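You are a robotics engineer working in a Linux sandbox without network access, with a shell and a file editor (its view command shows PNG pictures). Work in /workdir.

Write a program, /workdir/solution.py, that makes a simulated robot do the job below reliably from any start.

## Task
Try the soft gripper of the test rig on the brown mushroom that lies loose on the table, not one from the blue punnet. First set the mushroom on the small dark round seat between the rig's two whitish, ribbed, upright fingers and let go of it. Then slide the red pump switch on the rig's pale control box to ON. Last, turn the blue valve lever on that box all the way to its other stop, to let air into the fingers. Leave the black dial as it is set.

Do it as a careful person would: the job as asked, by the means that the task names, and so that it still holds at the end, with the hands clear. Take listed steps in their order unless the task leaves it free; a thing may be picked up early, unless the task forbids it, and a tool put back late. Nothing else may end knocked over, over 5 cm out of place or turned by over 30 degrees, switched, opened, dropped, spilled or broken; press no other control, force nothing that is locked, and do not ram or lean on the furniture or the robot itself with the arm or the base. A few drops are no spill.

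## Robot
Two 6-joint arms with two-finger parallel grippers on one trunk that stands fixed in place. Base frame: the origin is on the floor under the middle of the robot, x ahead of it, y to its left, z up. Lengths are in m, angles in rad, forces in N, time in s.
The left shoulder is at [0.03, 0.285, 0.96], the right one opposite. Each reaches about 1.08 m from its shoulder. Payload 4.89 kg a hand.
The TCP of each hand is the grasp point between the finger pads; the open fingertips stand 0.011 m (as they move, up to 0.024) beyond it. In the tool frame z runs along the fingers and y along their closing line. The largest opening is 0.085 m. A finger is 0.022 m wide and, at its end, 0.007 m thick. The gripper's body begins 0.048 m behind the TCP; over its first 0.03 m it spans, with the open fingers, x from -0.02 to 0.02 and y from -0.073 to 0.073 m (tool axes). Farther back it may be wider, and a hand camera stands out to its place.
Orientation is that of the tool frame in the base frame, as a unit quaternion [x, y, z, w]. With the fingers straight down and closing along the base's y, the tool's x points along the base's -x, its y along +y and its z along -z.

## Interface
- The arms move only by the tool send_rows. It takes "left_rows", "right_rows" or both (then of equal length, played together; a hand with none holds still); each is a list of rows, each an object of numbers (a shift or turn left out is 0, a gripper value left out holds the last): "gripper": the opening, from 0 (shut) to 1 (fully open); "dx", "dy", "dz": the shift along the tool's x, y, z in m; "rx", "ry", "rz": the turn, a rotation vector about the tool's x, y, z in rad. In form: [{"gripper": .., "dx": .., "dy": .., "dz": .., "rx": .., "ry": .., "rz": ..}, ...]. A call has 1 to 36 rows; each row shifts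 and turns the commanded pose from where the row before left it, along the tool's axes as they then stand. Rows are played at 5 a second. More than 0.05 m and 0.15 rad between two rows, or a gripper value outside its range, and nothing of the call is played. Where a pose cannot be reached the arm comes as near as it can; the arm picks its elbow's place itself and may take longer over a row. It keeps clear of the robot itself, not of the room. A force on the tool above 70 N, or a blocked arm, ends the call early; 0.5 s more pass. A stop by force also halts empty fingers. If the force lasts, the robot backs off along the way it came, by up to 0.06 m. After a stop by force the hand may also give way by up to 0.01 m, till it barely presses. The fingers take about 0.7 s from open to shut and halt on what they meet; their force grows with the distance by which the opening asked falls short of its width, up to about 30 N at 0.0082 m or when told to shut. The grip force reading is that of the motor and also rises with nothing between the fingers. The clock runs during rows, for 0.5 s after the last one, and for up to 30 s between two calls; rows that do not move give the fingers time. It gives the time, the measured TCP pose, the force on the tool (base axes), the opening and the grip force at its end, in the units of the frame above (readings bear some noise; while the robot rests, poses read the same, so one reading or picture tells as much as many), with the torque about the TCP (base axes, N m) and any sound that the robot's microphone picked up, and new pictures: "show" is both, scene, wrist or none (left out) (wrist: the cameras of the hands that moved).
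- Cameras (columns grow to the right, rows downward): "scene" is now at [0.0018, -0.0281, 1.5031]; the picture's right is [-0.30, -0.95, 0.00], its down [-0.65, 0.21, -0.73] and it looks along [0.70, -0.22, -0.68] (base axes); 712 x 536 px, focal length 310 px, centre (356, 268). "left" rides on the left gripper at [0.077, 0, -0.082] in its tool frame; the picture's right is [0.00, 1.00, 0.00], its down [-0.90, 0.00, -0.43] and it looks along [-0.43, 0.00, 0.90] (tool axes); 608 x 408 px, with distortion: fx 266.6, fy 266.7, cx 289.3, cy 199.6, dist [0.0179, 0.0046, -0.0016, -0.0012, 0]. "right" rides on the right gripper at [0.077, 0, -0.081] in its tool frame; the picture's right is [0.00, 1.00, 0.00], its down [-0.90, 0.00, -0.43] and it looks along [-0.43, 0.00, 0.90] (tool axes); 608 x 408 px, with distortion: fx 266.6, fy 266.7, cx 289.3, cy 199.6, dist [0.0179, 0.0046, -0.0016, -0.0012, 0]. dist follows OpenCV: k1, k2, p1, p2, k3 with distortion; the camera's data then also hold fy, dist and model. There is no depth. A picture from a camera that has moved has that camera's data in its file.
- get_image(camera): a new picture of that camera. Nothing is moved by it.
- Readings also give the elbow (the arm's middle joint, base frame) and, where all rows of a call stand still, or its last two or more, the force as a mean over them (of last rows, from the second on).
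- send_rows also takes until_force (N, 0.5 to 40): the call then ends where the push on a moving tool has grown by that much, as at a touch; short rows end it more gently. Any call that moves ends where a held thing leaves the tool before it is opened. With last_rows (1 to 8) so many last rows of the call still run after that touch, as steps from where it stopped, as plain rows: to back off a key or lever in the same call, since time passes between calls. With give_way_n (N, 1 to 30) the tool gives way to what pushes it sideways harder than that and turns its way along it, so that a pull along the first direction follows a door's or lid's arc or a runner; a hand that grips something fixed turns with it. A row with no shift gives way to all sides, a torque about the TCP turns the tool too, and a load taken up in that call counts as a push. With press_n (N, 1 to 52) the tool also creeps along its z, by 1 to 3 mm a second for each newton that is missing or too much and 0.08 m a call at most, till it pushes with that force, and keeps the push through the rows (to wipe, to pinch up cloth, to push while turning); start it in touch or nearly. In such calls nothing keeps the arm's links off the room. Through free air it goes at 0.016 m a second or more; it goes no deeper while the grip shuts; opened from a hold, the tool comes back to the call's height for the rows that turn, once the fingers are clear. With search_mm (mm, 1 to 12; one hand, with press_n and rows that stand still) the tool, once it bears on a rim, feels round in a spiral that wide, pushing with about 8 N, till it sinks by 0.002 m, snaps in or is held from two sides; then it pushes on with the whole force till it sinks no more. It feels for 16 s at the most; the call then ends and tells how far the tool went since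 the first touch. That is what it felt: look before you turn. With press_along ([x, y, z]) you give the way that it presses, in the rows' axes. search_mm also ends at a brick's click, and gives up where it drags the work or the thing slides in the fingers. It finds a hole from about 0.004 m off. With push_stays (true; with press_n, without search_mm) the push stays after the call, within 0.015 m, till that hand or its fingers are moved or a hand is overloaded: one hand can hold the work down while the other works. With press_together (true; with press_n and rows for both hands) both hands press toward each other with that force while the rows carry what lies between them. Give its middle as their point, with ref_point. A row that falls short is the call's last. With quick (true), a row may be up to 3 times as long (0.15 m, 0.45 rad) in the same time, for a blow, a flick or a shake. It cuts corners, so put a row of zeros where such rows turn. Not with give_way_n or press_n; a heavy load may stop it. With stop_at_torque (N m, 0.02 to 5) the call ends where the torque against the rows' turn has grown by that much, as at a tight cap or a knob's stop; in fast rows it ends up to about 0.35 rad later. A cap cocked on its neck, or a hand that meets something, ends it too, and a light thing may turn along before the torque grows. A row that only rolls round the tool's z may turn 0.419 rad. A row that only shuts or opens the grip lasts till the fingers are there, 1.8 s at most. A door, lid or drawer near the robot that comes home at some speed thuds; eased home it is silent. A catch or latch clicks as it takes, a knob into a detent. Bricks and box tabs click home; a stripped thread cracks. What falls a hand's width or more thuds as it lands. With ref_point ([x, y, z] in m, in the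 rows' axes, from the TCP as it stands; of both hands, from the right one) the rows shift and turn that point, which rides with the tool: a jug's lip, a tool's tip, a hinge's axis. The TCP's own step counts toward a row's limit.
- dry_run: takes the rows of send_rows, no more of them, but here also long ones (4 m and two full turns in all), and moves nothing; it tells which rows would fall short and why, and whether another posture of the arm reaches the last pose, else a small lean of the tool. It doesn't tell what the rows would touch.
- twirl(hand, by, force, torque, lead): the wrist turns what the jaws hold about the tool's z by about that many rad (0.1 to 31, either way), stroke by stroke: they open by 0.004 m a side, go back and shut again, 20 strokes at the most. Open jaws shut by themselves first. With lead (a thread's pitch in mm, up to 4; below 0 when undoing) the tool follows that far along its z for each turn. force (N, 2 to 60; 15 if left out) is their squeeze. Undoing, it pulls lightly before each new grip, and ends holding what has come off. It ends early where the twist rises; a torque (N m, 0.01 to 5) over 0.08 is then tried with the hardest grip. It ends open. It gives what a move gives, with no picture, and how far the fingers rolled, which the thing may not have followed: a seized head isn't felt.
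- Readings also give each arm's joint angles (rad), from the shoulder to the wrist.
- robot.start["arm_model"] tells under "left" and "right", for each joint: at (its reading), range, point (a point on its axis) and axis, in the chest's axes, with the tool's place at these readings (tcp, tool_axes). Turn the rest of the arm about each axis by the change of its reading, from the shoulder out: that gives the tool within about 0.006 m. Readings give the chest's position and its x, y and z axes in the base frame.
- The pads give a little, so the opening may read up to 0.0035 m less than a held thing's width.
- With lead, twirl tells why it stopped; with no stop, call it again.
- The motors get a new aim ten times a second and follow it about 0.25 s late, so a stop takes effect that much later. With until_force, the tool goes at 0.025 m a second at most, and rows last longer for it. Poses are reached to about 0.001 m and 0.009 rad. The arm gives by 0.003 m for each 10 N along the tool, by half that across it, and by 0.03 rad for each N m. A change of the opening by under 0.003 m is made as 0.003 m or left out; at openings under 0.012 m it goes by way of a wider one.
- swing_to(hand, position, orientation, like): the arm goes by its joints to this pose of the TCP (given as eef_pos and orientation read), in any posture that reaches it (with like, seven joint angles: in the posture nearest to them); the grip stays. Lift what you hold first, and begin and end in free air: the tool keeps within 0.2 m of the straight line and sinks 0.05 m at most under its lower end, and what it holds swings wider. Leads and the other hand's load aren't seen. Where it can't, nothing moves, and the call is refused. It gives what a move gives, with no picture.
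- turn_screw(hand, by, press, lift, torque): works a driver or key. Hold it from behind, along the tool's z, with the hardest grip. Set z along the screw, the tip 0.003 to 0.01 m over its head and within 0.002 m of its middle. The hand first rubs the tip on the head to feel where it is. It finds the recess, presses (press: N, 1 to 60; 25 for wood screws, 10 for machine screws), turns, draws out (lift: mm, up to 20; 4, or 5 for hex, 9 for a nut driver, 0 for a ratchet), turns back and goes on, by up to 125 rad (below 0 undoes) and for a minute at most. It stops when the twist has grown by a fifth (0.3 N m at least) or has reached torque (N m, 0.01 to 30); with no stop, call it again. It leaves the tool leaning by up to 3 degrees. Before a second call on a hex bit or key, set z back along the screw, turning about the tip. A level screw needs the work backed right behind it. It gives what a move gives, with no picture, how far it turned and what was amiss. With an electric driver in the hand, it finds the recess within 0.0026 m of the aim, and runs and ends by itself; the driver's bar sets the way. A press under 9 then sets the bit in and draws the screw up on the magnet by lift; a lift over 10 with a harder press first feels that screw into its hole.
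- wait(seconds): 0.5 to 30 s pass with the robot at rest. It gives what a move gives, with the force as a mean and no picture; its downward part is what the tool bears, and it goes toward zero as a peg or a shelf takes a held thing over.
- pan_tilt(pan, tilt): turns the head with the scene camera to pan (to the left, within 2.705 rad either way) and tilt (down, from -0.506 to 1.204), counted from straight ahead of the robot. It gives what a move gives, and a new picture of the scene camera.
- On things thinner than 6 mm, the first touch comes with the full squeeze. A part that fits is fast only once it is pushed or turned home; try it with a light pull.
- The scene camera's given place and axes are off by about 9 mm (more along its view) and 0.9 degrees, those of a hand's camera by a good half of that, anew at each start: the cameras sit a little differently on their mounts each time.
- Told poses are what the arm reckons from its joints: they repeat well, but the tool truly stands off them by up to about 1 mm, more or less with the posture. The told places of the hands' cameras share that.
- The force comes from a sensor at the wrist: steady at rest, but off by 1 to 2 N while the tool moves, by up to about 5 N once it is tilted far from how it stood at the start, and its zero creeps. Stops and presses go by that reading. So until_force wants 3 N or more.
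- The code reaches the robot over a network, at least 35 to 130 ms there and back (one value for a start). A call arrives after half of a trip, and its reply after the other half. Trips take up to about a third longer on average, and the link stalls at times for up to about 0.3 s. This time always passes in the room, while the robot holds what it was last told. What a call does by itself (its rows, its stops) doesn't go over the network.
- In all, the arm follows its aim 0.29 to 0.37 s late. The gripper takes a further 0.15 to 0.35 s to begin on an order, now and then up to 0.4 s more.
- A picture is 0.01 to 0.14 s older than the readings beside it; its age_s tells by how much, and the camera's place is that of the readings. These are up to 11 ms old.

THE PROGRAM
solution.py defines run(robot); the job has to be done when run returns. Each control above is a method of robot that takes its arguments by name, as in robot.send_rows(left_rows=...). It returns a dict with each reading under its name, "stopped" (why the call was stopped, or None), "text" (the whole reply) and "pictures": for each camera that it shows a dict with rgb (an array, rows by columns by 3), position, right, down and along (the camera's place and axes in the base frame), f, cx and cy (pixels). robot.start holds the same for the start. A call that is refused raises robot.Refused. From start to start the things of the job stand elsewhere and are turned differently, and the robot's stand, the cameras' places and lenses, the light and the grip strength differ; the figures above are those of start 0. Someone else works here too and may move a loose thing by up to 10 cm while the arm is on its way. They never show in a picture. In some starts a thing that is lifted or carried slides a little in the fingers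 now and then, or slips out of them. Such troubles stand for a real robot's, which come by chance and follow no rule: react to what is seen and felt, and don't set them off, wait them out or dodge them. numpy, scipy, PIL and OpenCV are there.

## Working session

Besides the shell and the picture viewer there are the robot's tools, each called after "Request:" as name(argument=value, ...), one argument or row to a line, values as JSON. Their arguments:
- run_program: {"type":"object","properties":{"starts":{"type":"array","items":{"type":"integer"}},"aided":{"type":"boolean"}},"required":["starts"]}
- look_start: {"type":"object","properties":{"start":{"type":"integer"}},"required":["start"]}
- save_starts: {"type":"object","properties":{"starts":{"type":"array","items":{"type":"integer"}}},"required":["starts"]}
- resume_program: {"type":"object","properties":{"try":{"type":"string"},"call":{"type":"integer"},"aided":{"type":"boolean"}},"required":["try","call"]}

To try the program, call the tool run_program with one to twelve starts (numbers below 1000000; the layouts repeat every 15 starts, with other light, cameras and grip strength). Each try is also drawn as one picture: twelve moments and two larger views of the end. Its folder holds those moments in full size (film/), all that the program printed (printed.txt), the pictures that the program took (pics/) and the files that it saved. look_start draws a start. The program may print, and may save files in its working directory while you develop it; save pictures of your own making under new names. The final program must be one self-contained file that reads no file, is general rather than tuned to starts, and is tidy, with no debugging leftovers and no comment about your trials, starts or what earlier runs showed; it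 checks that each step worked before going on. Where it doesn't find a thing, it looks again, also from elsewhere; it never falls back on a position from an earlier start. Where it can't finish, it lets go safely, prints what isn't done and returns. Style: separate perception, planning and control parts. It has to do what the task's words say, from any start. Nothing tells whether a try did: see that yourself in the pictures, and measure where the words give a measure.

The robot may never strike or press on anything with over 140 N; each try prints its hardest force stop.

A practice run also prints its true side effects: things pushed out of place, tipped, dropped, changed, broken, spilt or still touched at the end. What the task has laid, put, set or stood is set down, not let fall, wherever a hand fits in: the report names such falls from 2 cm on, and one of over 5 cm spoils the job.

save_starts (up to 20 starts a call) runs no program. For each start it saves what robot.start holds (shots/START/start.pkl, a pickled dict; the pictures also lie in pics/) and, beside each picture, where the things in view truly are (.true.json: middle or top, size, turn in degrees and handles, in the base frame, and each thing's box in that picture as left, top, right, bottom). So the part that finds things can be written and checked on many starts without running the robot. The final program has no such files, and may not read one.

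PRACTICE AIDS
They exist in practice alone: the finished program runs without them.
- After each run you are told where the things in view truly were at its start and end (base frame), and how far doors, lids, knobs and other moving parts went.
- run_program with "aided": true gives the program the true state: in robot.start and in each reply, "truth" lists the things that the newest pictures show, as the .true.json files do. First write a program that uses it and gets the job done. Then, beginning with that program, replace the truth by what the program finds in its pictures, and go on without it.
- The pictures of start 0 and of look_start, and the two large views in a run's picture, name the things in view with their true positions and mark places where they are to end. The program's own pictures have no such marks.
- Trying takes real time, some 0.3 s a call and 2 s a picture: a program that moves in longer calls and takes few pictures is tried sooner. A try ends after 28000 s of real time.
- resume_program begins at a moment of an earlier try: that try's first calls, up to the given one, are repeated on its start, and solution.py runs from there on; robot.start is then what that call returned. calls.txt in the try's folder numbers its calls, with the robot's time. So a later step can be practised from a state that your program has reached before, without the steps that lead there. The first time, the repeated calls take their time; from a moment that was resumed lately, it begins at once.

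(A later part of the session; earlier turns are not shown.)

```bash
cd /workdir; cat dev/p2_plan.py
```

```text
# ======================================================================
# Planning
# ======================================================================
# A pose is the vector (x, y, z, spin, pitch, roll) of the TCP: fingers down, leant
# by pitch (away from the hand camera) and roll, then turned by spin about the vertical.

FINGERS_DOWN = np.diag([-1.0, 1.0, -1.0])
POSE_WEIGHTS = np.array([1.0, 1.0, 1.0, 0.12, 0.25, 0.25])


def pose_axes(poses):
    poses = np.asarray(poses, float)
    lean = np.stack([poses[..., 5], -poses[..., 4], np.zeros_like(poses[..., 4])], axis=-1)
    return turned(poses[..., 3:4] * UP) @ turned(lean) @ FINGERS_DOWN


def shifted(pose, shift):
    return pose + np.r_[shift, 0.0, 0.0, 0.0]


def subdivided(corners, step):
    """Poses along a polyline, at most `step` apart."""
    poses = [corners[0]]
    for a, b in zip(corners[:-1], corners[1:]):
        count = int(np.linalg.norm((b - a) * POSE_WEIGHTS) / step) + 2
        poses.extend(np.linspace(a, b, count)[1:])
    return np.array(poses)


class Arm:
    """Closed-form kinematics of one arm, in its elbow-up posture."""

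    UPPER_ARM, FOREARM, WRIST, FLANGE_TO_TCP = 0.425, 0.392, 0.100, 0.242
    SHOULDER_OFFSET, ELBOW_OFFSET, WRIST_OFFSET = 0.138, 0.007, 0.134
    LIMITS = np.array([[-1.6, 1.6], [-1.0, 1.7], [0.28, 2.70], [-0.9, 3.3], [0.45, 2.69], [-2.95, 2.95]])

    def __init__(self, name, start):
        self.name = name
        self.side = 1.0 if name == "left" else -1.0
        self.base = np.array(start["chest position"]) + start["arm_model"][name]["point"][0]
        self.park = np.array([0.40, self.side * 0.52, 1.33, 0.0, 0.0, 0.0])

    def bearing(self, point):
        return float(np.arctan2(point[1] - self.base[1], point[0] - self.base[0]))

    def solve(self, poses):
        """For each pose: the joint angles, whether they exist, and the links as capsules."""
        axes = pose_axes(poses)
        tool_x, tool_z = axes[:, :, 0], axes[:, :, 2]
        centre = poses[:, :3] - self.FLANGE_TO_TCP * tool_z
        away = centre - self.base
        radius = np.hypot(away[:, 0], away[:, 1])
        pan = np.arctan2(away[:, 1], away[:, 0]) + self.side * np.arcsin(self.WRIST_OFFSET / np.maximum(radius, 0.14))
        ahead, across = level(pan), level(pan + np.pi / 2)
        inward = -self.side * across
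        wrist_axis = unit(np.cross(tool_z, across) + 1e-9)
        wrist = centre - self.WRIST * wrist_axis
        out, high = np.sum((wrist - self.base) * ahead, axis=1), wrist[:, 2] - self.base[2]
        bend = (out ** 2 + high ** 2 - self.UPPER_ARM ** 2 - self.FOREARM ** 2) / (2 * self.UPPER_ARM * self.FOREARM)
        bend = np.arccos(np.clip(bend, -1, 1))
        lift = np.arctan2(out, high) - np.arctan2(self.FOREARM * np.sin(bend),
                                                  self.UPPER_ARM + self.FOREARM * np.cos(bend))
        nod = lift + bend + np.arctan2(wrist_axis[:, 2], np.sum(wrist_axis * ahead, axis=1))
        sway = np.arccos(np.clip(np.sum(tool_z * inward, axis=1), -1, 1))
        twist = np.arctan2(np.sum(tool_x * np.cross(tool_z, wrist_axis), axis=1), -np.sum(tool_x * wrist_axis, axis=1))
        twist = poses[:, 3] - pan + wrapped(twist - poses[:, 3] + pan)
        joints = np.stack([-self.side * pan, lift, bend, nod, sway, self.side * twist], axis=1)
        exists = np.all((joints > self.LIMITS[:, 0]) & (joints < self.LIMITS[:, 1]), axis=1) & (radius > 0.21)
        elbow = self.base + self.UPPER_ARM * (np.sin(lift)[:, None] * ahead + np.cos(lift)[:, None] * UP)
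        forearm_end = wrist - (self.WRIST_OFFSET - self.ELBOW_OFFSET) * inward
        links = [(self.base + self.SHOULDER_OFFSET * inward, elbow + self.SHOULDER_OFFSET * inward, 0.056, 11),
                 (elbow, elbow + 0.15 * inward, 0.066, 4),
                 (elbow + self.ELBOW_OFFSET * inward, forearm_end, 0.046, 12),
                 (forearm_end - 0.02 * inward, wrist, 0.046, 5),
                 (wrist - 0.025 * wrist_axis, centre, 0.046, 4),
                 (centre - 0.025 * tool_z, centre + 0.08 * tool_z, 0.046, 4)]
        return joints, exists, links

    @staticmethod
    def link_balls(links):
        centres = np.concatenate([np.linspace(a, b, count, axis=1) for a, b, _, count in links], axis=1)
        return centres, np.concatenate([np.full(count, radius) for _, _, radius, count in links])

    def pose_of(self, tool, joints):
        """The pose vector of a measured tool frame."""
        tool_z = tool.axes[:, 2]
        hinge = np.cross(-UP, tool_z)
        lean = hinge * np.arctan2(np.linalg.norm(hinge), -tool_z[2]) / max(np.linalg.norm(hinge), 1e-9)
        spin = Frame(tool.origin, turned(-lean) @ tool.axes @ FINGERS_DOWN).heading
        rough = self.side * (joints[6] - joints[0])
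        spin = rough + wrapped(spin - rough)
        lean = turned(-spin * UP) @ lean
        return np.r_[tool.origin, spin, -lean[1], lean[0]]


class Space:
    """The room in which one arm may move with a given opening and load."""

    LINK_MARGIN = 0.012

    def __init__(self, arm, rig, balls, opening, load=None, ignore=()):
        self.arm, self.rig = arm, rig
        self.balls = np.reshape(balls, (-1, 4))
        self.hand = hand_balls(opening) if load is None else np.vstack([hand_balls(opening), load])
        boxes = np.array([box for name, box in FIXTURES.items() if name not in ignore]).reshape(-1, 3, 2)
        self.middles, self.halves = boxes.mean(axis=2), (boxes[:, :, 1] - boxes[:, :, 0]) / 2

    def gaps(self, poses):
        """The gap between the robot and each obstacle at each pose; -1 where it is out of reach."""
        poses = np.atleast_2d(poses)
        _, exists, links = self.arm.solve(poses)
        centres, radii = self.arm.link_balls(links)
        hand = poses[:, None, :3] + self.hand[:, :3] @ pose_axes(poses).transpose(0, 2, 1)
        centres = np.concatenate([centres, hand], axis=1)
        radii = np.r_[radii + self.LINK_MARGIN, self.hand[:, 3]]
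        local = self.rig.into(centres)
        distances = [np.linalg.norm(np.maximum(np.abs(local - middle) - half, 0), axis=2)
                     for middle, half in zip(self.middles, self.halves)]
        distances += [np.linalg.norm(centres - ball[:3], axis=2) - ball[3] for ball in self.balls]
        return np.where(exists[:, None], (np.array(distances) - radii).min(axis=2).T, -1.0)

    def best_paths(self, paths, costs, count=1, needed=0.003, roomy=0.02):
        """(cost, index) of the cheapest free paths; tight gaps and a stretched elbow add to the cost."""
        if not len(paths):
            return []
        joints, exists, _ = self.arm.solve(paths.reshape(-1, 6))
        slack = np.minimum(joints - self.arm.LIMITS[:, 0], self.arm.LIMITS[:, 1] - joints).reshape(len(paths), -1)
        costs = costs + 0.5 * np.maximum(1 - slack.min(axis=1) / 0.35, 0) ** 2
        order = [k for k in np.argsort(costs) if exists.reshape(len(paths), -1)[k].all()]
        found = []
        for first in range(0, len(order), 40):
            batch = order[first:first + 40]
            if len(found) == count and found[-1][0] <= costs[batch[0]]:
                break
            gaps = self.gaps(paths[batch].reshape(-1, 6)).reshape(len(batch), paths.shape[1], -1).min(axis=1)
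            totals = costs[batch] + np.sum(np.maximum(1 - gaps / roomy, 0) ** 2, axis=1)
            found = sorted(found + [(t, k) for t, k, g in zip(totals, batch, gaps) if g.min() >= needed])[:count]
        return found

    def route(self, start, goal, margin=0.025, keep_lean=False):
        """Corners of a free path (two random trees, then shortened), or None.

        The margin to an obstacle shrinks towards an end that is itself nearer to it.
        """
        ends = np.array([start, goal])
        end_gaps = np.maximum(self.gaps(ends), -0.02)
        margins = np.minimum(margin, end_gaps.max(axis=0) - 0.007)

        def free(a, b):
            poses = subdivided([a, b], 0.008)
            distance = np.linalg.norm((poses[:, None] - ends) * POSE_WEIGHTS, axis=2)[..., None]
            needed = np.minimum(margins, (end_gaps - 0.002 + 0.15 * np.maximum(distance - 0.02, 0)).min(axis=1))
            return np.all((self.gaps(poses) >= needed) | (distance[:, 0] < 0.004))

        if free(start, goal):
            return [start, goal]
        rng = np.random.default_rng(0)
        spread = np.array([0.15, 0.15, 0.10, 0.5, 0.0, 0.0] if keep_lean else [0.15, 0.15, 0.2, 0.5, 0.3, 0.3])
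        trees = [[start]], [[goal]]
        for attempt in range(500):
            noise = rng.normal(size=6) * spread * min(0.15 + attempt / 50, 1.5)
            noise[2] = abs(noise[2])
            sample = start + rng.random() * (goal - start) + noise
            if not free(sample, sample):
                continue
            joined = []
            for tree in trees:
                branch = min(tree, key=lambda b: np.linalg.norm((b[-1] - sample) * POSE_WEIGHTS))
                if free(branch[-1], sample):
                    tree.append(branch + [sample])
                    joined.append(branch)
            if len(joined) == 2:
                return self.shortened(joined[0] + [sample] + joined[1][::-1], free)
        return None

    @staticmethod
    def shortened(corners, free):
        path, at = [corners[0]], 0
        while at < len(corners) - 1:
            at = next(k for k in range(len(corners) - 1, at, -1) if k == at + 1 or free(corners[at], corners[k]))
            path.append(corners[at])
        return path



def orientations(step, most_pitch, most_roll):
    """A grid of (spin, pitch, roll)."""
    return block(*(step * np.arange(-round(most / step), round(most / step) + 1) for most in (4.5, most_pitch, most_roll)))


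def lean_cost(turns):
    return turns[:, 1] ** 2 + 1.5 * turns[:, 2] ** 2


def paths_through(places, turns):
    """Paths (path, corner, pose) that each keep one orientation; `places` has one array of points per corner."""
    return np.stack([np.c_[np.broadcast_to(place, turns.shape), turns] for place in places], axis=1)


# The part of a hand camera's picture that the fingers leave free, as slopes x/z and y/z in the tool frame.
VIEW_MIDDLE, VIEW_HALF = np.array([-0.22, 0.0]), np.array([0.33, 0.75])


def plan_views(space, pose, points, distance, earlier=()):
    """Poses, best first, from which the hand camera sees these points from a new direction."""
    turns = np.tile(orientations(0.3, 0.9, 0.6), (2, 1))
    distances = np.repeat([distance, 1.3 * distance], len(turns) // 2)[:, None]
    axes, target = pose_axes(np.c_[np.zeros_like(turns), turns]), np.mean(points, axis=0)
    eyes = target - distances * (axes @ unit(np.r_[VIEW_MIDDLE, 1.0]))
    sights = (points - eyes[:, None]) @ axes
    outside = np.maximum(np.abs(sights[..., :2] / sights[..., 2:] - VIEW_MIDDLE) - VIEW_HALF, 0).max(axis=(1, 2))
    costs = 0.5 * lean_cost(turns) + 0.05 * np.abs(turns[:, 0] - pose[3]) + distances[:, 0] / distance
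    costs += 5 * (outside + [sight_blocked(eye, points, space.rig).mean() for eye in eyes])
    for picture in earlier:
        apart = np.linalg.norm(unit(eyes - target) - unit(picture.camera().origin - target), axis=1)
        costs += 2 * np.maximum(1 - apart / 0.45, 0)
    paths = paths_through([eyes - axes @ HAND_CAMERA], turns)
    return [paths[k, 0] for _, k in space.best_paths(paths, costs, count=4, needed=0.025, roomy=0.07)]


WORK_OPENING = 0.072
CARRY_HEIGHT = 0.016
HOVER = 0.06


@dataclass
class Grasp:
    """The poses over and round the mushroom, and how it then sits in the tool frame."""
    cost: float
    hover: np.ndarray
    pose: np.ndarray
    held: Mushroom


def load_balls(held):
    """Balls that cover a held mushroom, in the tool frame."""
    cap = held.frame.out((CAP_RADIUS - CAP_HALF_HEIGHT) * circle(6))
    stem = held.centre + (STEM_RADIUS - CAP_CENTRE) * held.axis
    return np.vstack([np.c_[cap, np.full(6, CAP_HALF_HEIGHT)], np.r_[stem, STEM_RADIUS]])


def righting_lean(up):
    """The (pitch, roll) at which these tool-frame directions point straight up."""
    hinge = np.cross(up @ FINGERS_DOWN, UP)
    lean = unit(hinge + 1e-12) * np.arccos(np.clip(-up[..., 2:], -1, 1))
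    return np.stack([-lean[..., 1], lean[..., 0]], axis=-1)


def grasp_poses(mushroom, turns):
    """Poses with the pads either side of the cap, as deep as the surface under it allows."""
    axes = pose_axes(np.c_[np.zeros_like(turns), turns])
    tool_x, tool_y, tool_z = axes.transpose(2, 0, 1)
    droop = PAD_HALF_WIDTH * np.abs(tool_x[:, 2]) + (WORK_OPENING / 2 + PAD_THICKNESS) * np.abs(tool_y[:, 2])
    depth = np.clip((mushroom.extent(-UP) - 0.0065 - droop) / -tool_z[:, 2], 0.007, 0.016)
    off_centre = (mushroom.extent(tool_y) - mushroom.extent(-tool_y)) / 2
    places = mushroom.centre + (depth - tip_reach(2 * CAP_RADIUS))[:, None] * tool_z + off_centre[:, None] * tool_y
    return np.c_[places, turns]


def plan_grasps(space, mushroom, most_lean, count):
    """The best grasps with which the mushroom stands straight at a lean of the hand up to `most_lean`."""
    turns = orientations(0.1, 1.0, 0.2)
    axes = pose_axes(np.c_[np.zeros_like(turns), turns])
    up = mushroom.axis @ axes * np.sign(mushroom.axis[2])
    lean = np.linalg.norm(righting_lean(up), axis=1)
    turns, axes, up, lean = (values[lean <= most_lean] for values in (turns, axes, up, lean))
    poses = grasp_poses(mushroom, turns)
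    back = unit(UP - 2 * axes[:, :, 2])
    paths = paths_through([poses[:, :3] + share * HOVER * back for share in (1.0, 0.5, 0.0)]
                          + [poses[:, :3] + 0.02 * UP], turns)
    costs = 0.6 * lean_cost(turns) + lean ** 2 + 4 * up[:, 1] ** 2
    costs += 0.01 * np.abs(turns[:, 0] - space.arm.bearing(mushroom.centre))
    return [Grasp(cost, paths[k, 0], poses[k], mushroom.into(Frame(poses[k, :3], axes[k])))
            for cost, k in space.best_paths(paths, costs, count)]


def put_poses(held, up, spot, spins):
    """Poses that stand the held mushroom on a spot with the tool-frame direction `up` upwards."""
    turns = np.c_[spins, np.tile(righting_lean(up), (len(spins), 1))]
    axes = pose_axes(np.c_[np.zeros_like(turns), turns])
    return np.c_[spot + held.extent(-up) * UP - axes @ held.centre, turns]


def plan_put(space, held, up, spot, spin, spins=np.arange(-4.5, 4.5, 0.075)):
    """(cost, pose) for setting the mushroom down and drawing the open hand back, or None."""
    poses = put_poses(held, up, spot, spins)
    back = unit(UP - 2 * pose_axes(poses)[:, :, 2])
    paths = paths_through([poses[:, :3] + share * HOVER * back for share in (0.0, 0.25, 0.5, 1.0)]
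                          + [poses[:, :3] + CARRY_HEIGHT * UP], poses[:, 3:])
    found = space.best_paths(paths, 0.02 * np.abs(spins - spin))
    return (found[0][0], poses[found[0][1]]) if found else None


def standing_up(held):
    """The tool-frame direction that has to point up for the mushroom to rest on its stem or its cap."""
    return held.axis if held.axis[2] < 0.4 else -held.axis


def plan_transfer(space, mushroom, spot, most_lean):
    """(cost, grasp) for standing the mushroom on a spot with one grasp, or None."""
    options = []
    for grasp in plan_grasps(space, mushroom, most_lean, 16):
        put = plan_put(space, grasp.held, standing_up(grasp.held), spot, grasp.pose[3])
        if put:
            options.append((grasp.cost + put[0], grasp))
    return min(options, key=lambda option: option[0], default=None)


def plan_carry(space, start, goal):
    """A path that keeps the load low over the bench, and climbs only in front of a raised goal."""
    climb = goal[2] - start[2]
    if climb > 0.03:
        for way in level(space.rig.heading + np.pi + np.array([0.0, -0.3, 0.3, -0.6])):
            entry = [shifted(goal, 0.10 * way - climb * UP), shifted(goal, 0.06 * way), goal]
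            if space.gaps(subdivided(entry, 0.008)).min() > 0.004:
                path = space.route(start, entry[0], 0.018, keep_lean=True)
                if path:
                    return path + entry[1:]
    return space.route(start, goal, 0.015, keep_lean=True)


def relay_spots(rig):
    """Places on the bench in front of the rig where the mushroom can be set down and taken anew."""
    return rig.out([(x, y, 0.0) for x in (-0.12, -0.17, -0.22) for y in (0.06, 0.13, 0.0)])


@dataclass
class Stroke:
    """How a control is pushed, in the rig frame: the face that is pushed, from its start to beyond its stop."""
    fixture: str
    points: np.ndarray
    directions: np.ndarray
    width: tuple
    top: float


def switch_stroke(travel):
    travels = np.r_[travel - 0.006, np.linspace(travel, SWITCH_TRAVEL, 3) - 0.003, SWITCH_TRAVEL + 0.005]
    points = np.r_[SWITCH_OFF, 0.0] + np.outer(travels - SWITCH_HALF[0], level(0.0))
    return Stroke("switch", points, level(0 * travels), (-SWITCH_HALF[1], SWITCH_HALF[1]), SWITCH_TOP)


def valve_stroke(angle, radius=0.027):
    angles = np.r_[angle, np.linspace(angle, VALVE_FILL, 8) - 0.003 / radius, VALVE_FILL]
    lead = np.r_[-0.006, np.zeros(8), 0.006] - LEVER_HALF_WIDTH
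    directions = level(angles + np.pi / 2)
    points = np.r_[VALVE_PIVOT, 0.0] + radius * level(angles) + lead[:, None] * directions
    return Stroke("valve", points, directions, (radius - LEVER_LENGTH + 0.001, radius), VALVE_TOP)


def plan_push(space, stroke):
    """(cost, path) for pushing a control with the shut fingertips, or None.

    The path: over the start, the start, the stroke, beyond the stop, backed off, lifted.
    """
    rig, turns = space.rig, orientations(0.15, 0.9, 0.6)
    points, directions = rig.out(stroke.points), stroke.directions @ rig.axes.T
    turns = turns[space.arm.solve(np.c_[np.tile(points[0] + stroke.top * UP, (len(turns), 1)), turns])[1]]
    axes = pose_axes(np.c_[np.zeros_like(turns), turns])
    tips = block(np.linspace(-1, 1, 7) * PAD_HALF_WIDTH, np.linspace(-0.007, 0.007, 5),
                 tip_reach(0.0) - np.arange(0.0, 0.031, 0.003)) @ axes.transpose(0, 2, 1)
    height = PANEL_TOP + 0.005 - tips[..., 2].min(axis=1)
    low = tips[..., 2] + height[:, None] < stroke.top
    middle = np.sum(tips * low[..., None], axis=1) / low.sum(axis=1)[:, None] * [1, 1, 0]
    tips -= middle[:, None]
    places = []
    for point, direction in zip(points, directions):
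        aside = tips @ np.cross(UP, direction)
        lead = np.where(low & (aside > stroke.width[0]) & (aside < stroke.width[1]), tips @ direction, 0).max(axis=1)
        places.append(point - lead[:, None] * direction - middle + height[:, None] * UP)
    backed = places[-2] - 0.002 * directions[-1]
    lift = 0.03 * unit(2 * UP - axes[:, :, 2])
    paths = paths_through([places[0] + lift, *places, backed, backed + lift], turns)
    askew = np.sin(2 * (turns[:, 0] - np.arctan2(directions[-1, 1], directions[-1, 0]))) ** 2
    found = space.best_paths(paths, np.sqrt(lean_cost(turns)) + 0.1 * askew, needed=0.002, roomy=0.015)
    return (found[0][0], paths[found[0][1]]) if found else None
```

```bash
cd /workdir; cat dev/p3_ctrl.py dev/p4_job.py; cat dev/build.sh dev/hooks.py dev/logbot.py dev/sm.py dev/lg.sh; ls runs
```

```text
# ======================================================================
# Control
# ======================================================================

ROW_KEYS = ("dx", "dy", "dz", "rx", "ry", "rz")
ROWS_PER_CALL = 36


def paced(corners, speed):
    """One pose per row along a polyline, easing into and out of `speed` (m/s)."""
    corners = np.array(corners)
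    legs = np.diff(corners, axis=0)
    stride = speed / 5
    cost = np.maximum(np.linalg.norm(legs[:, :3], axis=1) / stride,
                      np.abs(legs[:, 3:]).sum(axis=1) / min(0.13, 4 * stride))
    marks = np.r_[0.0, np.cumsum(cost + 1e-9)]
    count = int(np.ceil(marks[-1])) + 2
    shares = np.minimum(np.minimum(np.arange(1, count + 1), np.arange(count, 0, -1)), 3)
    stops = np.r_[0.0, np.cumsum(shares)] * marks[-1] / shares.sum()
    return np.stack([np.interp(stops, marks, column) for column in corners.T], axis=1)


def rows_through(poses):
    """The tool-frame steps that lead through these poses."""
    axes = pose_axes(poses)
    rows = []
    for k in range(len(poses) - 1):
        shift = (poses[k + 1, :3] - poses[k, :3]) @ axes[k]
        turn = Rotation.from_matrix(axes[k].T @ axes[k + 1]).as_rotvec()
        rows.append(dict(zip(ROW_KEYS, map(float, np.r_[shift, turn]))))
    return rows


class Hand:
    """Moves one arm and its gripper, and keeps its newest readings."""

    def __init__(self, robot, name, readings):
        self.robot, self.name, self.readings = robot, name, readings
        self.arm = Arm(name, robot.start)
        self.mount, self.calibrated = np.zeros(6), False

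    def reading(self, key):
        return np.array(self.readings[f"{self.name}_{key}"], float)

    @property
    def tool(self):
        return Frame(self.reading("eef_pos"), Rotation.from_quat(self.reading("orientation")).as_matrix())

    @property
    def pose(self):
        return self.arm.pose_of(self.tool, self.reading("joint angles"))

    @property
    def opening(self):
        return float(np.clip(self.reading("gripper_width"), 0.0, FULL_OPENING))

    def play(self, rows, **options):
        """Send rows; returns why they were stopped, or None."""
        for first in range(0, len(rows), ROWS_PER_CALL):
            reply = self.robot.send_rows(**{f"{self.name}_rows": rows[first:first + ROWS_PER_CALL]}, **options)
            self.readings.update(reply)
            if reply["stopped"]:
                return reply["stopped"]
        return None

    def follow(self, corners, speed=0.2, **options):
        return self.play(rows_through(paced([self.pose, *corners], speed)), **options)

    def move(self, corners, speed=0.2, **options):
        """Follow a path that has to be completed."""
        if not corners:
            raise Failure(f"the {self.name} hand has no free way")
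        stopped = self.follow(corners, speed, **options)
        if stopped or np.linalg.norm((self.pose - corners[-1]) * POSE_WEIGHTS) > 0.01:
            raise Failure(f"the {self.name} hand did not get there ({stopped or 'out of reach'})")

    def set_opening(self, opening):
        self.play([{"gripper": float(np.clip(opening / FULL_OPENING, 0.0, 1.0))}] * 3)

    def grip_gently(self, width):
        """Shut on a soft thing of about this width with a few newtons."""
        self.set_opening(width + 0.003)
        for squeeze in (0.004, 0.007):
            self.set_opening(width - squeeze)
            self.rest()
            if self.reading("grip_force") > 1.8:
                return
        self.set_opening(WORK_OPENING)
        raise Failure("the fingers met nothing")

    def rest(self):
        self.readings.update(self.robot.wait(seconds=0.5))

    def picture(self):
        self.rest()
        data, tool = self.robot.get_image(camera=self.name)["pictures"][self.name], self.tool
        return Picture(data, self.mount, tool, finger_balls(tool, self.opening))

    def balls(self):
        """Balls that cover this arm as it stands."""
        centres, radii = self.arm.link_balls(self.arm.solve(self.pose[None])[2])
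        gripper = self.tool.out([(0, 0, -0.02), (0.03, 0, -0.09)])
        return np.vstack([np.c_[centres[0], radii], np.c_[gripper, [0.065, 0.085]]])


# ======================================================================
# The job
# ======================================================================

HEAD_SWEEP = [(0.0, 0.85), (0.6, 0.85), (-0.6, 0.85)]
SEAT = np.array([0.0, 0.0, SEAT_TOP])
SWITCH_AREA = block(SWITCH_OFF[0] + [-0.007, 0.023], SWITCH_OFF[1] + [-0.008, 0.008], [0.1])
VALVE_AREA = np.r_[VALVE_PIVOT, 0.1] + 0.034 * level(np.linspace(VALVE_VENT, VALVE_FILL, 4))
RIG_AREA = np.vstack([SEAT + SEAT_RADIUS * circle(8), SWITCH_AREA, VALVE_AREA])


class Job:
    """Carries out the steps, and keeps what is known of the bench."""

    def __init__(self, robot):
        readings = dict(robot.start)
        self.robot = robot
        self.hands = [Hand(robot, name, readings) for name in ("left", "right")]
        self.hand = None
        self.rig = None
        self.fruit = np.zeros((0, 4))
        self.last_seen = None
        self.held = None

    # ---- getting about

    def space(self, hand, opening, avoid_mushroom=False, **options):
        balls = [self.fruit] + [other.balls()[15::2] for other in self.hands if other not in (hand, self.hand)]
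        if avoid_mushroom and self.last_seen is not None:
            balls.append([np.r_[self.last_seen, 0.03]])
        return Space(hand.arm, self.rig, np.vstack(balls), opening, **options)

    def travel(self, *goals):
        """Take the empty hand to the first of these poses that it has a way to."""
        hand = self.hand
        space = self.space(hand, hand.opening, avoid_mushroom=True)
        margins = (0.03, 0.012) if any(h.calibrated for h in self.hands) else (0.06, 0.04)
        paths = (space.route(hand.pose, goal, margin) for margin in margins for goal in goals)
        hand.move(next(filter(None, paths), None))

    def park(self):
        if self.hand:
            self.travel(self.hand.arm.park)
            self.hand = None

    def use(self, hand):
        """Make this the working hand; the first time, it measures the rig and its own camera."""
        if hand is not self.hand:
            self.park()
            self.hand = hand
        pictures = []
        while not hand.calibrated:
            if len(pictures) == 5:
                raise Failure("the rig is not recognised from close by")
            pictures.append(self.view(self.rig.out(RIG_AREA), 0.27, pictures))
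            if len(pictures) > 1:
                rig, mount, match = measure_rig(pictures[-2:], self.rig)
                if match > 0.45:
                    self.rig, hand.mount, hand.calibrated = rig, mount, True

    def best_hand(self, plan):
        """The hand with the cheapest plan, and that plan; `plan(hand)` gives (cost, plan) or None."""
        options = [(found[0] + 0.25 * (hand is not self.hand), hand, found[1])
                   for hand, found in zip(self.hands, map(plan, self.hands)) if found]
        return min(options, key=lambda option: option[0])[1:] if options else None

    # ---- looking

    def note_fruit(self, picture):
        near = np.linalg.norm(self.fruit[:, :3] - picture.camera().origin, axis=1) < 0.5
        fruit = fruit_balls(picture, self.rig)
        seen_anew = np.any(np.linalg.norm(self.fruit[:, None, :3] - fruit[:, :3], axis=2) < 0.06, axis=1)
        gone = near & picture.shows(self.fruit[:, :3], self.rig) & (len(fruit) > 0)
        self.fruit = np.vstack([self.fruit[~seen_anew & ~gone], fruit])

    def view(self, points, distance, earlier=()):
        space = self.space(self.hand, self.hand.opening, avoid_mushroom=True)
        self.travel(*plan_views(space, self.hand.pose, points, distance, earlier))
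        return self.hand.picture()

    def scene_pictures(self):
        """Pictures of the head camera: as it stands, then turned this way and that."""
        for turn in [None] + HEAD_SWEEP:
            self.park()
            reply = self.robot.pan_tilt(pan=turn[0], tilt=turn[1]) if turn else self.robot.get_image(camera="scene")
            yield Picture(reply["pictures"]["scene"], in_view=np.vstack([hand.balls() for hand in self.hands]))

    def find_rig(self):
        """Lift both hands out of the way and find the rig and the loose things roughly."""
        for hand in self.hands:
            hand.move([shifted(hand.pose, (hand.arm.park[2] - hand.pose[2]) * UP), hand.arm.park])
        found = []
        for picture in self.scene_pictures():
            headings = np.radians(np.arange(0, 360, 3))
            found.append((*search_rig(picture, np.array([0.6, 0.0, BENCH_HEIGHT]), 0.75, headings), picture))
            if found[-1][1] > 0.82:
                break
        self.rig, score, picture = max(found, key=lambda f: f[1])
        if score < 0.6:
            raise Failure("the rig is nowhere to be seen")
        self.note_fruit(picture)
        self.last_seen = next(iter(brown_spots(picture, self.rig)), None)

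    def places_to_search(self):
        if self.last_seen is not None:
            yield self.last_seen
        for picture in self.scene_pictures():
            self.note_fruit(picture)
            yield from brown_spots(picture, self.rig)[:2]
        yield from self.rig.out([(x, y, CAP_CENTRE) for x, y in ((0.05, 0.05), (-0.2, 0.0), (-0.2, 0.3), (-0.2, 0.6))])

    def inspect(self, place):
        """The mushroom at or near this place, from two close views that agree, or None."""
        pictures, spots, tried = [], [], []
        while len(tried) < (5 if spots else 2):
            picture = self.view(place + 0.02 * circle(4), 0.21, tried[-2:])
            tried.append(picture)
            self.note_fruit(picture)
            found = brown_spots(picture, self.rig) + brown_spots(picture, self.rig, SEAT_TOP + CAP_CENTRE)
            if not found:
                continue
            place = self.last_seen = min(found, key=lambda spot: np.linalg.norm((spot - place) * [1, 1, 3]))
            pictures, spots = pictures[-1:] + [picture], spots[-1:] + [place]
            if len(pictures) == 2:
                mushroom, match = resting_mushroom(pictures, spots, self.rig)
                if match > GOOD_MATCH:
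                    self.last_seen = mushroom.centre
                    return mushroom
        return None

    def find_mushroom(self):
        for place in self.places_to_search():
            if self.hand is None:
                self.use(self.hand_for(place))
            mushroom = self.inspect(place)
            if mushroom:
                return mushroom
        return None

    def hand_for(self, place):
        """The hand that would take a mushroom standing here, else the nearer one."""
        move = self.plan_move(Mushroom(place, UP))
        return move[0] if move else min(self.hands, key=lambda hand: np.linalg.norm(hand.arm.base - place))

    # ---- the mushroom

    def plan_move(self, mushroom):
        """(hand, grasp, spot): straight to the seat, else to a spot from which it can go there. None if neither."""
        def transfer(source, spot, most_lean):
            return self.best_hand(lambda hand: plan_transfer(self.space(hand, WORK_OPENING), source, spot, most_lean))

        seat = self.rig.out(SEAT)
        direct = transfer(mushroom, seat, 0.5)
        if direct:
            return *direct, seat
        for spot in relay_spots(self.rig):
            relay = transfer(Mushroom(spot + CAP_CENTRE * UP, UP), seat, 0.5) and transfer(mushroom, spot, 1.05)
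            if relay:
                return *relay, spot
        return None

    def look_at_load(self):
        """Measure how the mushroom sits in the fingers."""
        picture = self.hand.picture()
        mushroom, match = fit_cap([picture], self.held.out_of(picture.tool), self.rig, ANY_POSE, (24, 12, 6, 4))
        held = mushroom.into(picture.tool)
        if match < 0.35 or held.centre[2] > tip_reach(2 * CAP_RADIUS) or abs(held.centre[1]) > 0.006:
            self.held = None
            raise Failure("the mushroom is not in the fingers")
        self.held = held

    def pick(self, mushroom, grasp):
        hand = self.hand
        hand.set_opening(WORK_OPENING)
        self.travel(grasp.hover)
        for pose in ((grasp.hover + grasp.pose) / 2, grasp.pose, None):
            seen, match = fit_cap([hand.picture()], mushroom, self.rig, SAME_TILT_AND_HEIGHT, (12, 6, 4))
            shift = seen.centre - mushroom.centre
            if match < 0.35 or np.linalg.norm(shift) > 0.008:
                raise Failure("the mushroom is no longer where it was")
            if pose is not None:
                hand.move([shifted(pose, shift)], 0.025, until_force=6)
        closing = hand.tool.axes[:, 1]
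        hand.grip_gently(mushroom.extent(closing) + mushroom.extent(-closing))
        self.held = seen.into(hand.tool)
        hand.move([shifted(hand.pose, CARRY_HEIGHT * UP)], 0.03)
        self.look_at_load()

    def put_pose(self, spot, **options):
        space = self.space(self.hand, WORK_OPENING)
        found = plan_put(space, self.held, standing_up(self.held), spot, self.hand.pose[3], **options)
        if not found:
            raise Failure("the mushroom cannot be set down as it is held")
        return found[1]

    def put(self, spot):
        hand = self.hand
        space = self.space(hand, hand.opening, load=load_balls(self.held))
        hand.move(plan_carry(space, hand.pose, shifted(self.put_pose(spot), CARRY_HEIGHT * UP)), 0.1)
        self.look_at_load()
        pose = self.put_pose(spot, spins=hand.pose[3] + np.linspace(-0.15, 0.15, 5))
        if not hand.follow([shifted(pose, 0.005 * UP)], 0.01, until_force=4):
            hand.follow([shifted(pose, -0.003 * UP)], 0.004, until_force=3)
        self.release()

    def release(self):
        """Open the fingers and draw them back."""
        hand = self.hand
        self.held, self.last_seen = None, hand.tool.out([0, 0, 0.006])
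        hand.set_opening(hand.opening + 0.008)
        hand.set_opening(WORK_OPENING)
        hand.follow([shifted(hand.pose, HOVER * unit(UP - 2 * hand.tool.axes[:, 2]))], 0.06)

    def let_go(self):
        """After trouble: set down what is still held, and bring the hand up into free air."""
        if self.hand is None:
            return
        if self.held:
            self.last_seen = self.hand.tool.origin
            for spot in relay_spots(self.rig)[:4]:
                try:
                    self.look_at_load()
                    return self.put(spot)
                except Failure:
                    if not self.held:
                        break
        if self.held:
            self.hand.follow([shifted(self.hand.pose, -0.12 * UP)], 0.01, until_force=4)
            self.release()
        elif self.rig.into(self.hand.tool.origin)[2] < 0.15:
            self.hand.follow([shifted(self.hand.pose, HOVER * unit(UP - 2 * self.hand.tool.axes[:, 2]))], 0.06)

    def seat_mushroom(self):
        for _ in range(10):
            try:
                mushroom = self.find_mushroom()
                if not mushroom:
                    break
                seated = on_seat(mushroom, self.rig)
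                if seated and abs(mushroom.axis[2]) > 0.9:
                    return
                move = self.plan_move(mushroom)
                if not move and seated:
                    return
                if not move:
                    raise Failure("no hand can take the mushroom where it lies")
                hand, grasp, spot = move
                self.use(hand)
                self.pick(mushroom, grasp)
                self.put(spot)
            except Failure as trouble:
                print(f"Looking again: {trouble}.")
                self.let_go()
        raise Failure("the loose mushroom was not found, or could not be brought to the seat")

    # ---- the controls

    def push(self, stroke):
        """Push a control with the shut fingertips; returns whether its stop was felt."""
        best = self.best_hand(lambda hand: plan_push(self.space(hand, 0.0, True, ignore=[stroke.fixture]), stroke))
        if not best:
            raise Failure(f"no hand reaches the {stroke.fixture}")
        hand, (over, start, *course, beyond, backed, lifted) = best
        self.use(hand)
        hand.set_opening(0.0)
        self.travel(over)
        hand.move([start], 0.02, until_force=5)
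        felt = hand.follow(course, 0.015, until_force=7) or hand.follow([beyond], 0.003, until_force=5)
        hand.move([backed, lifted] if np.linalg.norm((hand.pose - beyond)[:3]) < 0.012 else [hand.pose + over - start], 0.03)
        return bool(felt)

    def work_control(self, stroke_from, read, area, setting, stop):
        """Push a control from `setting` until its stop is both felt and seen to be reached."""
        tolerance = 0.15 * (stop - setting)
        for _ in range(4):
            try:
                felt = self.push(stroke_from(setting))
            except Failure as trouble:
                print(f"Looking again: {trouble}.")
                self.let_go()
                felt = False
            pictures = []
            while len(pictures) < 3:
                pictures.append(self.view(self.rig.out(area), 0.18, pictures))
                seen, match = read(pictures[-1], self.rig)
                if match > 0.4:
                    if felt and stop - seen < tolerance:
                        return
                    setting = seen
                    break
        raise Failure(f"the {stroke_from(setting).fixture} does not go to its stop")

    def slide_switch(self):
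        self.work_control(switch_stroke, read_switch, SWITCH_AREA, 0.0, SWITCH_TRAVEL)

    def turn_valve(self):
        self.work_control(valve_stroke, read_valve, VALVE_AREA, VALVE_VENT, VALVE_FILL)


def run(robot):
    job = Job(robot)
    steps = [("set the mushroom on the seat", job.seat_mushroom),
             ("slide the pump switch to ON", job.slide_switch),
             ("turn the valve lever to its other stop", job.turn_valve),
             ("take the hands clear", job.park)]
    try:
        job.find_rig()
        while steps:
            steps[0][1]()
            steps.pop(0)
        print("Done: the mushroom is on the seat, the pump is on and the valve is open.")
    except (Failure, robot.Refused) as trouble:
        print(f"Stopped: {trouble}. Not done: {'; '.join(name for name, _ in steps)}.")
        try:
            job.let_go()
            job.park()
        except (Failure, robot.Refused) as trouble:
            print(f"The hand stays where it is: {trouble}.")
cd /workdir/dev; if [ "$1" = final ]; then cat p0_head.py p1_see.py p2_plan.py p3_ctrl.py p4_job.py; else cat p0_head.py p1_see.py p2_plan.py p3_ctrl.py p4_job.py logbot.py hooks.py; fi > ../solution.py; python3 -m py_compile ../solution.py; wc -l ../solution.py

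# ---- dev hooks
import time as _time
_R=[None]
def _T(n): return _R[0].T.get(n)
def _f(v,k=1000): return '['+' '.join(f'{x*k:.1f}' for x in np.ravel(v))+']'
def _true_mush():
    m=_T('brown mushroom'); return f"true c={m['centre']} tilt={m['tilt']}" if m else ''
def _wrap(name,fmt):
    f=globals()[name]
    def g(*a,**k):
        _D[0]+=1; t=_time.time()
        try: r=f(*a,**k)
        finally: _D[0]-=1
        if _D[0]==0: _log(f'>> {name} {fmt(r,*a,**k)} ({_time.time()-t:.1f}s)')
        return r
    globals()[name]=g
_D=[0]
def _rigerr(rig):
    se=_T('seat between the soft fingers')
    return f"{rig.origin.round(4)} {np.degrees(rig.heading):.2f}"+(f" err {_f(rig.out([0,0,0.053])-se['top'])} {np.degrees(wrapped(rig.heading-np.radians(se['yaw']+90))):.2f}" if se else '')
_wrap('search_rig',lambda r,*a,**k:_rigerr(r[0])+f' score {r[1]:.2f}')
_wrap('measure_rig',lambda r,*a:_rigerr(r[0])+f' mount {_f(r[1])} match {r[2]:.2f}')
def _mf(r,pics,*a):
    m=r[0]; return f"box c={(m.centre-0.0038*m.axis).round(4)} tilt={np.degrees(np.arccos(np.clip(m.axis[2],-1,1))):.0f} az={np.degrees(np.arctan2(m.axis[1],m.axis[0])):.0f} match={r[1]:.2f} intool={_f(pics[-1].tool.into(m.centre))} "+_true_mush()
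_wrap('fit_cap',_mf); _wrap('resting_mushroom',_mf)
_wrap('brown_spots',lambda r,*a:str(np.round(r,3).tolist())); _wrap('fruit_balls',lambda r,*a:str(np.round(r,3).tolist()))
_wrap('read_switch',lambda r,*a:f"{r[0]*1000:.1f} match {r[1]:.2f} true {(_T('air pump switch') or {}).get('now')}")
_wrap('read_valve',lambda r,*a:f"{np.degrees(r[0])-180:.1f} match {r[1]:.2f} true {(_T('air valve') or {}).get('now')}")
_run=run
def run(robot):
    _R[0]=LogRobot(robot); _run(_R[0])


def _log(s):
    open('log.txt','a').write(s+'\n')
_print=print
def print(*a): _log('!! '+' '.join(map(str,a))); _print(*a)

class LogRobot:
    """dev only: logs each call, stores pictures with readings and truth"""
    STD=('eef_pos','orientation','contact_force','ft_torque','gripper_width','grip_force','joint angles','elbow','mean force')
    def __init__(s,r):
        s.r=r; s.start=r.start; s.Refused=r.Refused; s.T={}; s.n=0; s.last=dict(r.start); s.shots=[]; s.note(r.start)
    def note(s,rep):
        s.last.update(rep)
        for t in rep.get('truth',[]) or []: s.T[t['name']]=t
        for c,p in (rep.get('pictures') or {}).items():
            s.shots.append(dict(n=s.n,cam=c,readings={k:v for k,v in s.last.items() if k not in('pictures','truth','text')},truth=dict(s.T)))
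            import pickle
            pickle.dump(s.shots,open('shots.pkl','wb'))
    def __getattr__(s,name):
        def call(**kw):
            rep=getattr(s.r,name)(**kw); s.n+=1; s.note(rep)
            hs=[h for h in('left','right') if h+'_rows' in kw]
            if hs: s.hs=hs
            o=f'  #{s.n} {name} '+str({k:(len(v) if k.endswith('t_rows') else v) for k,v in kw.items()})
            if 'time' in rep:
                o+=f" t={rep['time']}"
                for h in s.__dict__.get('hs',[]): o+=f" p={rep[h+'_eef_pos']} F={rep[h+'_contact_force']} w={rep[h+'_gripper_width']} g={rep[h+'_grip_force']}"
            if name!='get_image':
                ex=[l for l in rep['text'].split('\n') if not l.split(':')[0].endswith(s.STD) and not l.startswith(('time','chest','head pan')) and 'joints allow' not in l]
                if ex: o+=' | '+' | '.join(ex)
            _log(o); return rep
        return call
import sys,re,glob
for d in sys.argv[1:]:
  for f in sorted(glob.glob(f'runs/{d}*/log.txt')):
    print('==',f)
    for l in open(f):
        l=l.rstrip()
        if l.startswith(('>> fruit','>> brown','>> search')) or 'get_image' in l: continue
        if l.startswith('  #'):
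            if ' | ' not in l: continue
            l=l.replace('send_rows ','').replace("'",'').replace('the force on the tool changed by as much as was asked','FORCE').split('; the commanded')[0].replace('until_force','uf')
            if l.endswith('heard: click'): continue
        print(re.sub(r' \(\d+\.\ds\)','',l)[:230])
grep -v "get_image\| wait " runs/$1/log.txt | sed "s/send_rows //; s/_rows'//; s/'//g; s/until_force/uf/" | cut -c1-${2:-190}
002_start1
003_start1
004_start0
004_start1
005_start1
006_start1
007_start1
008_start10
008_start13
008_start3
008_start7
```

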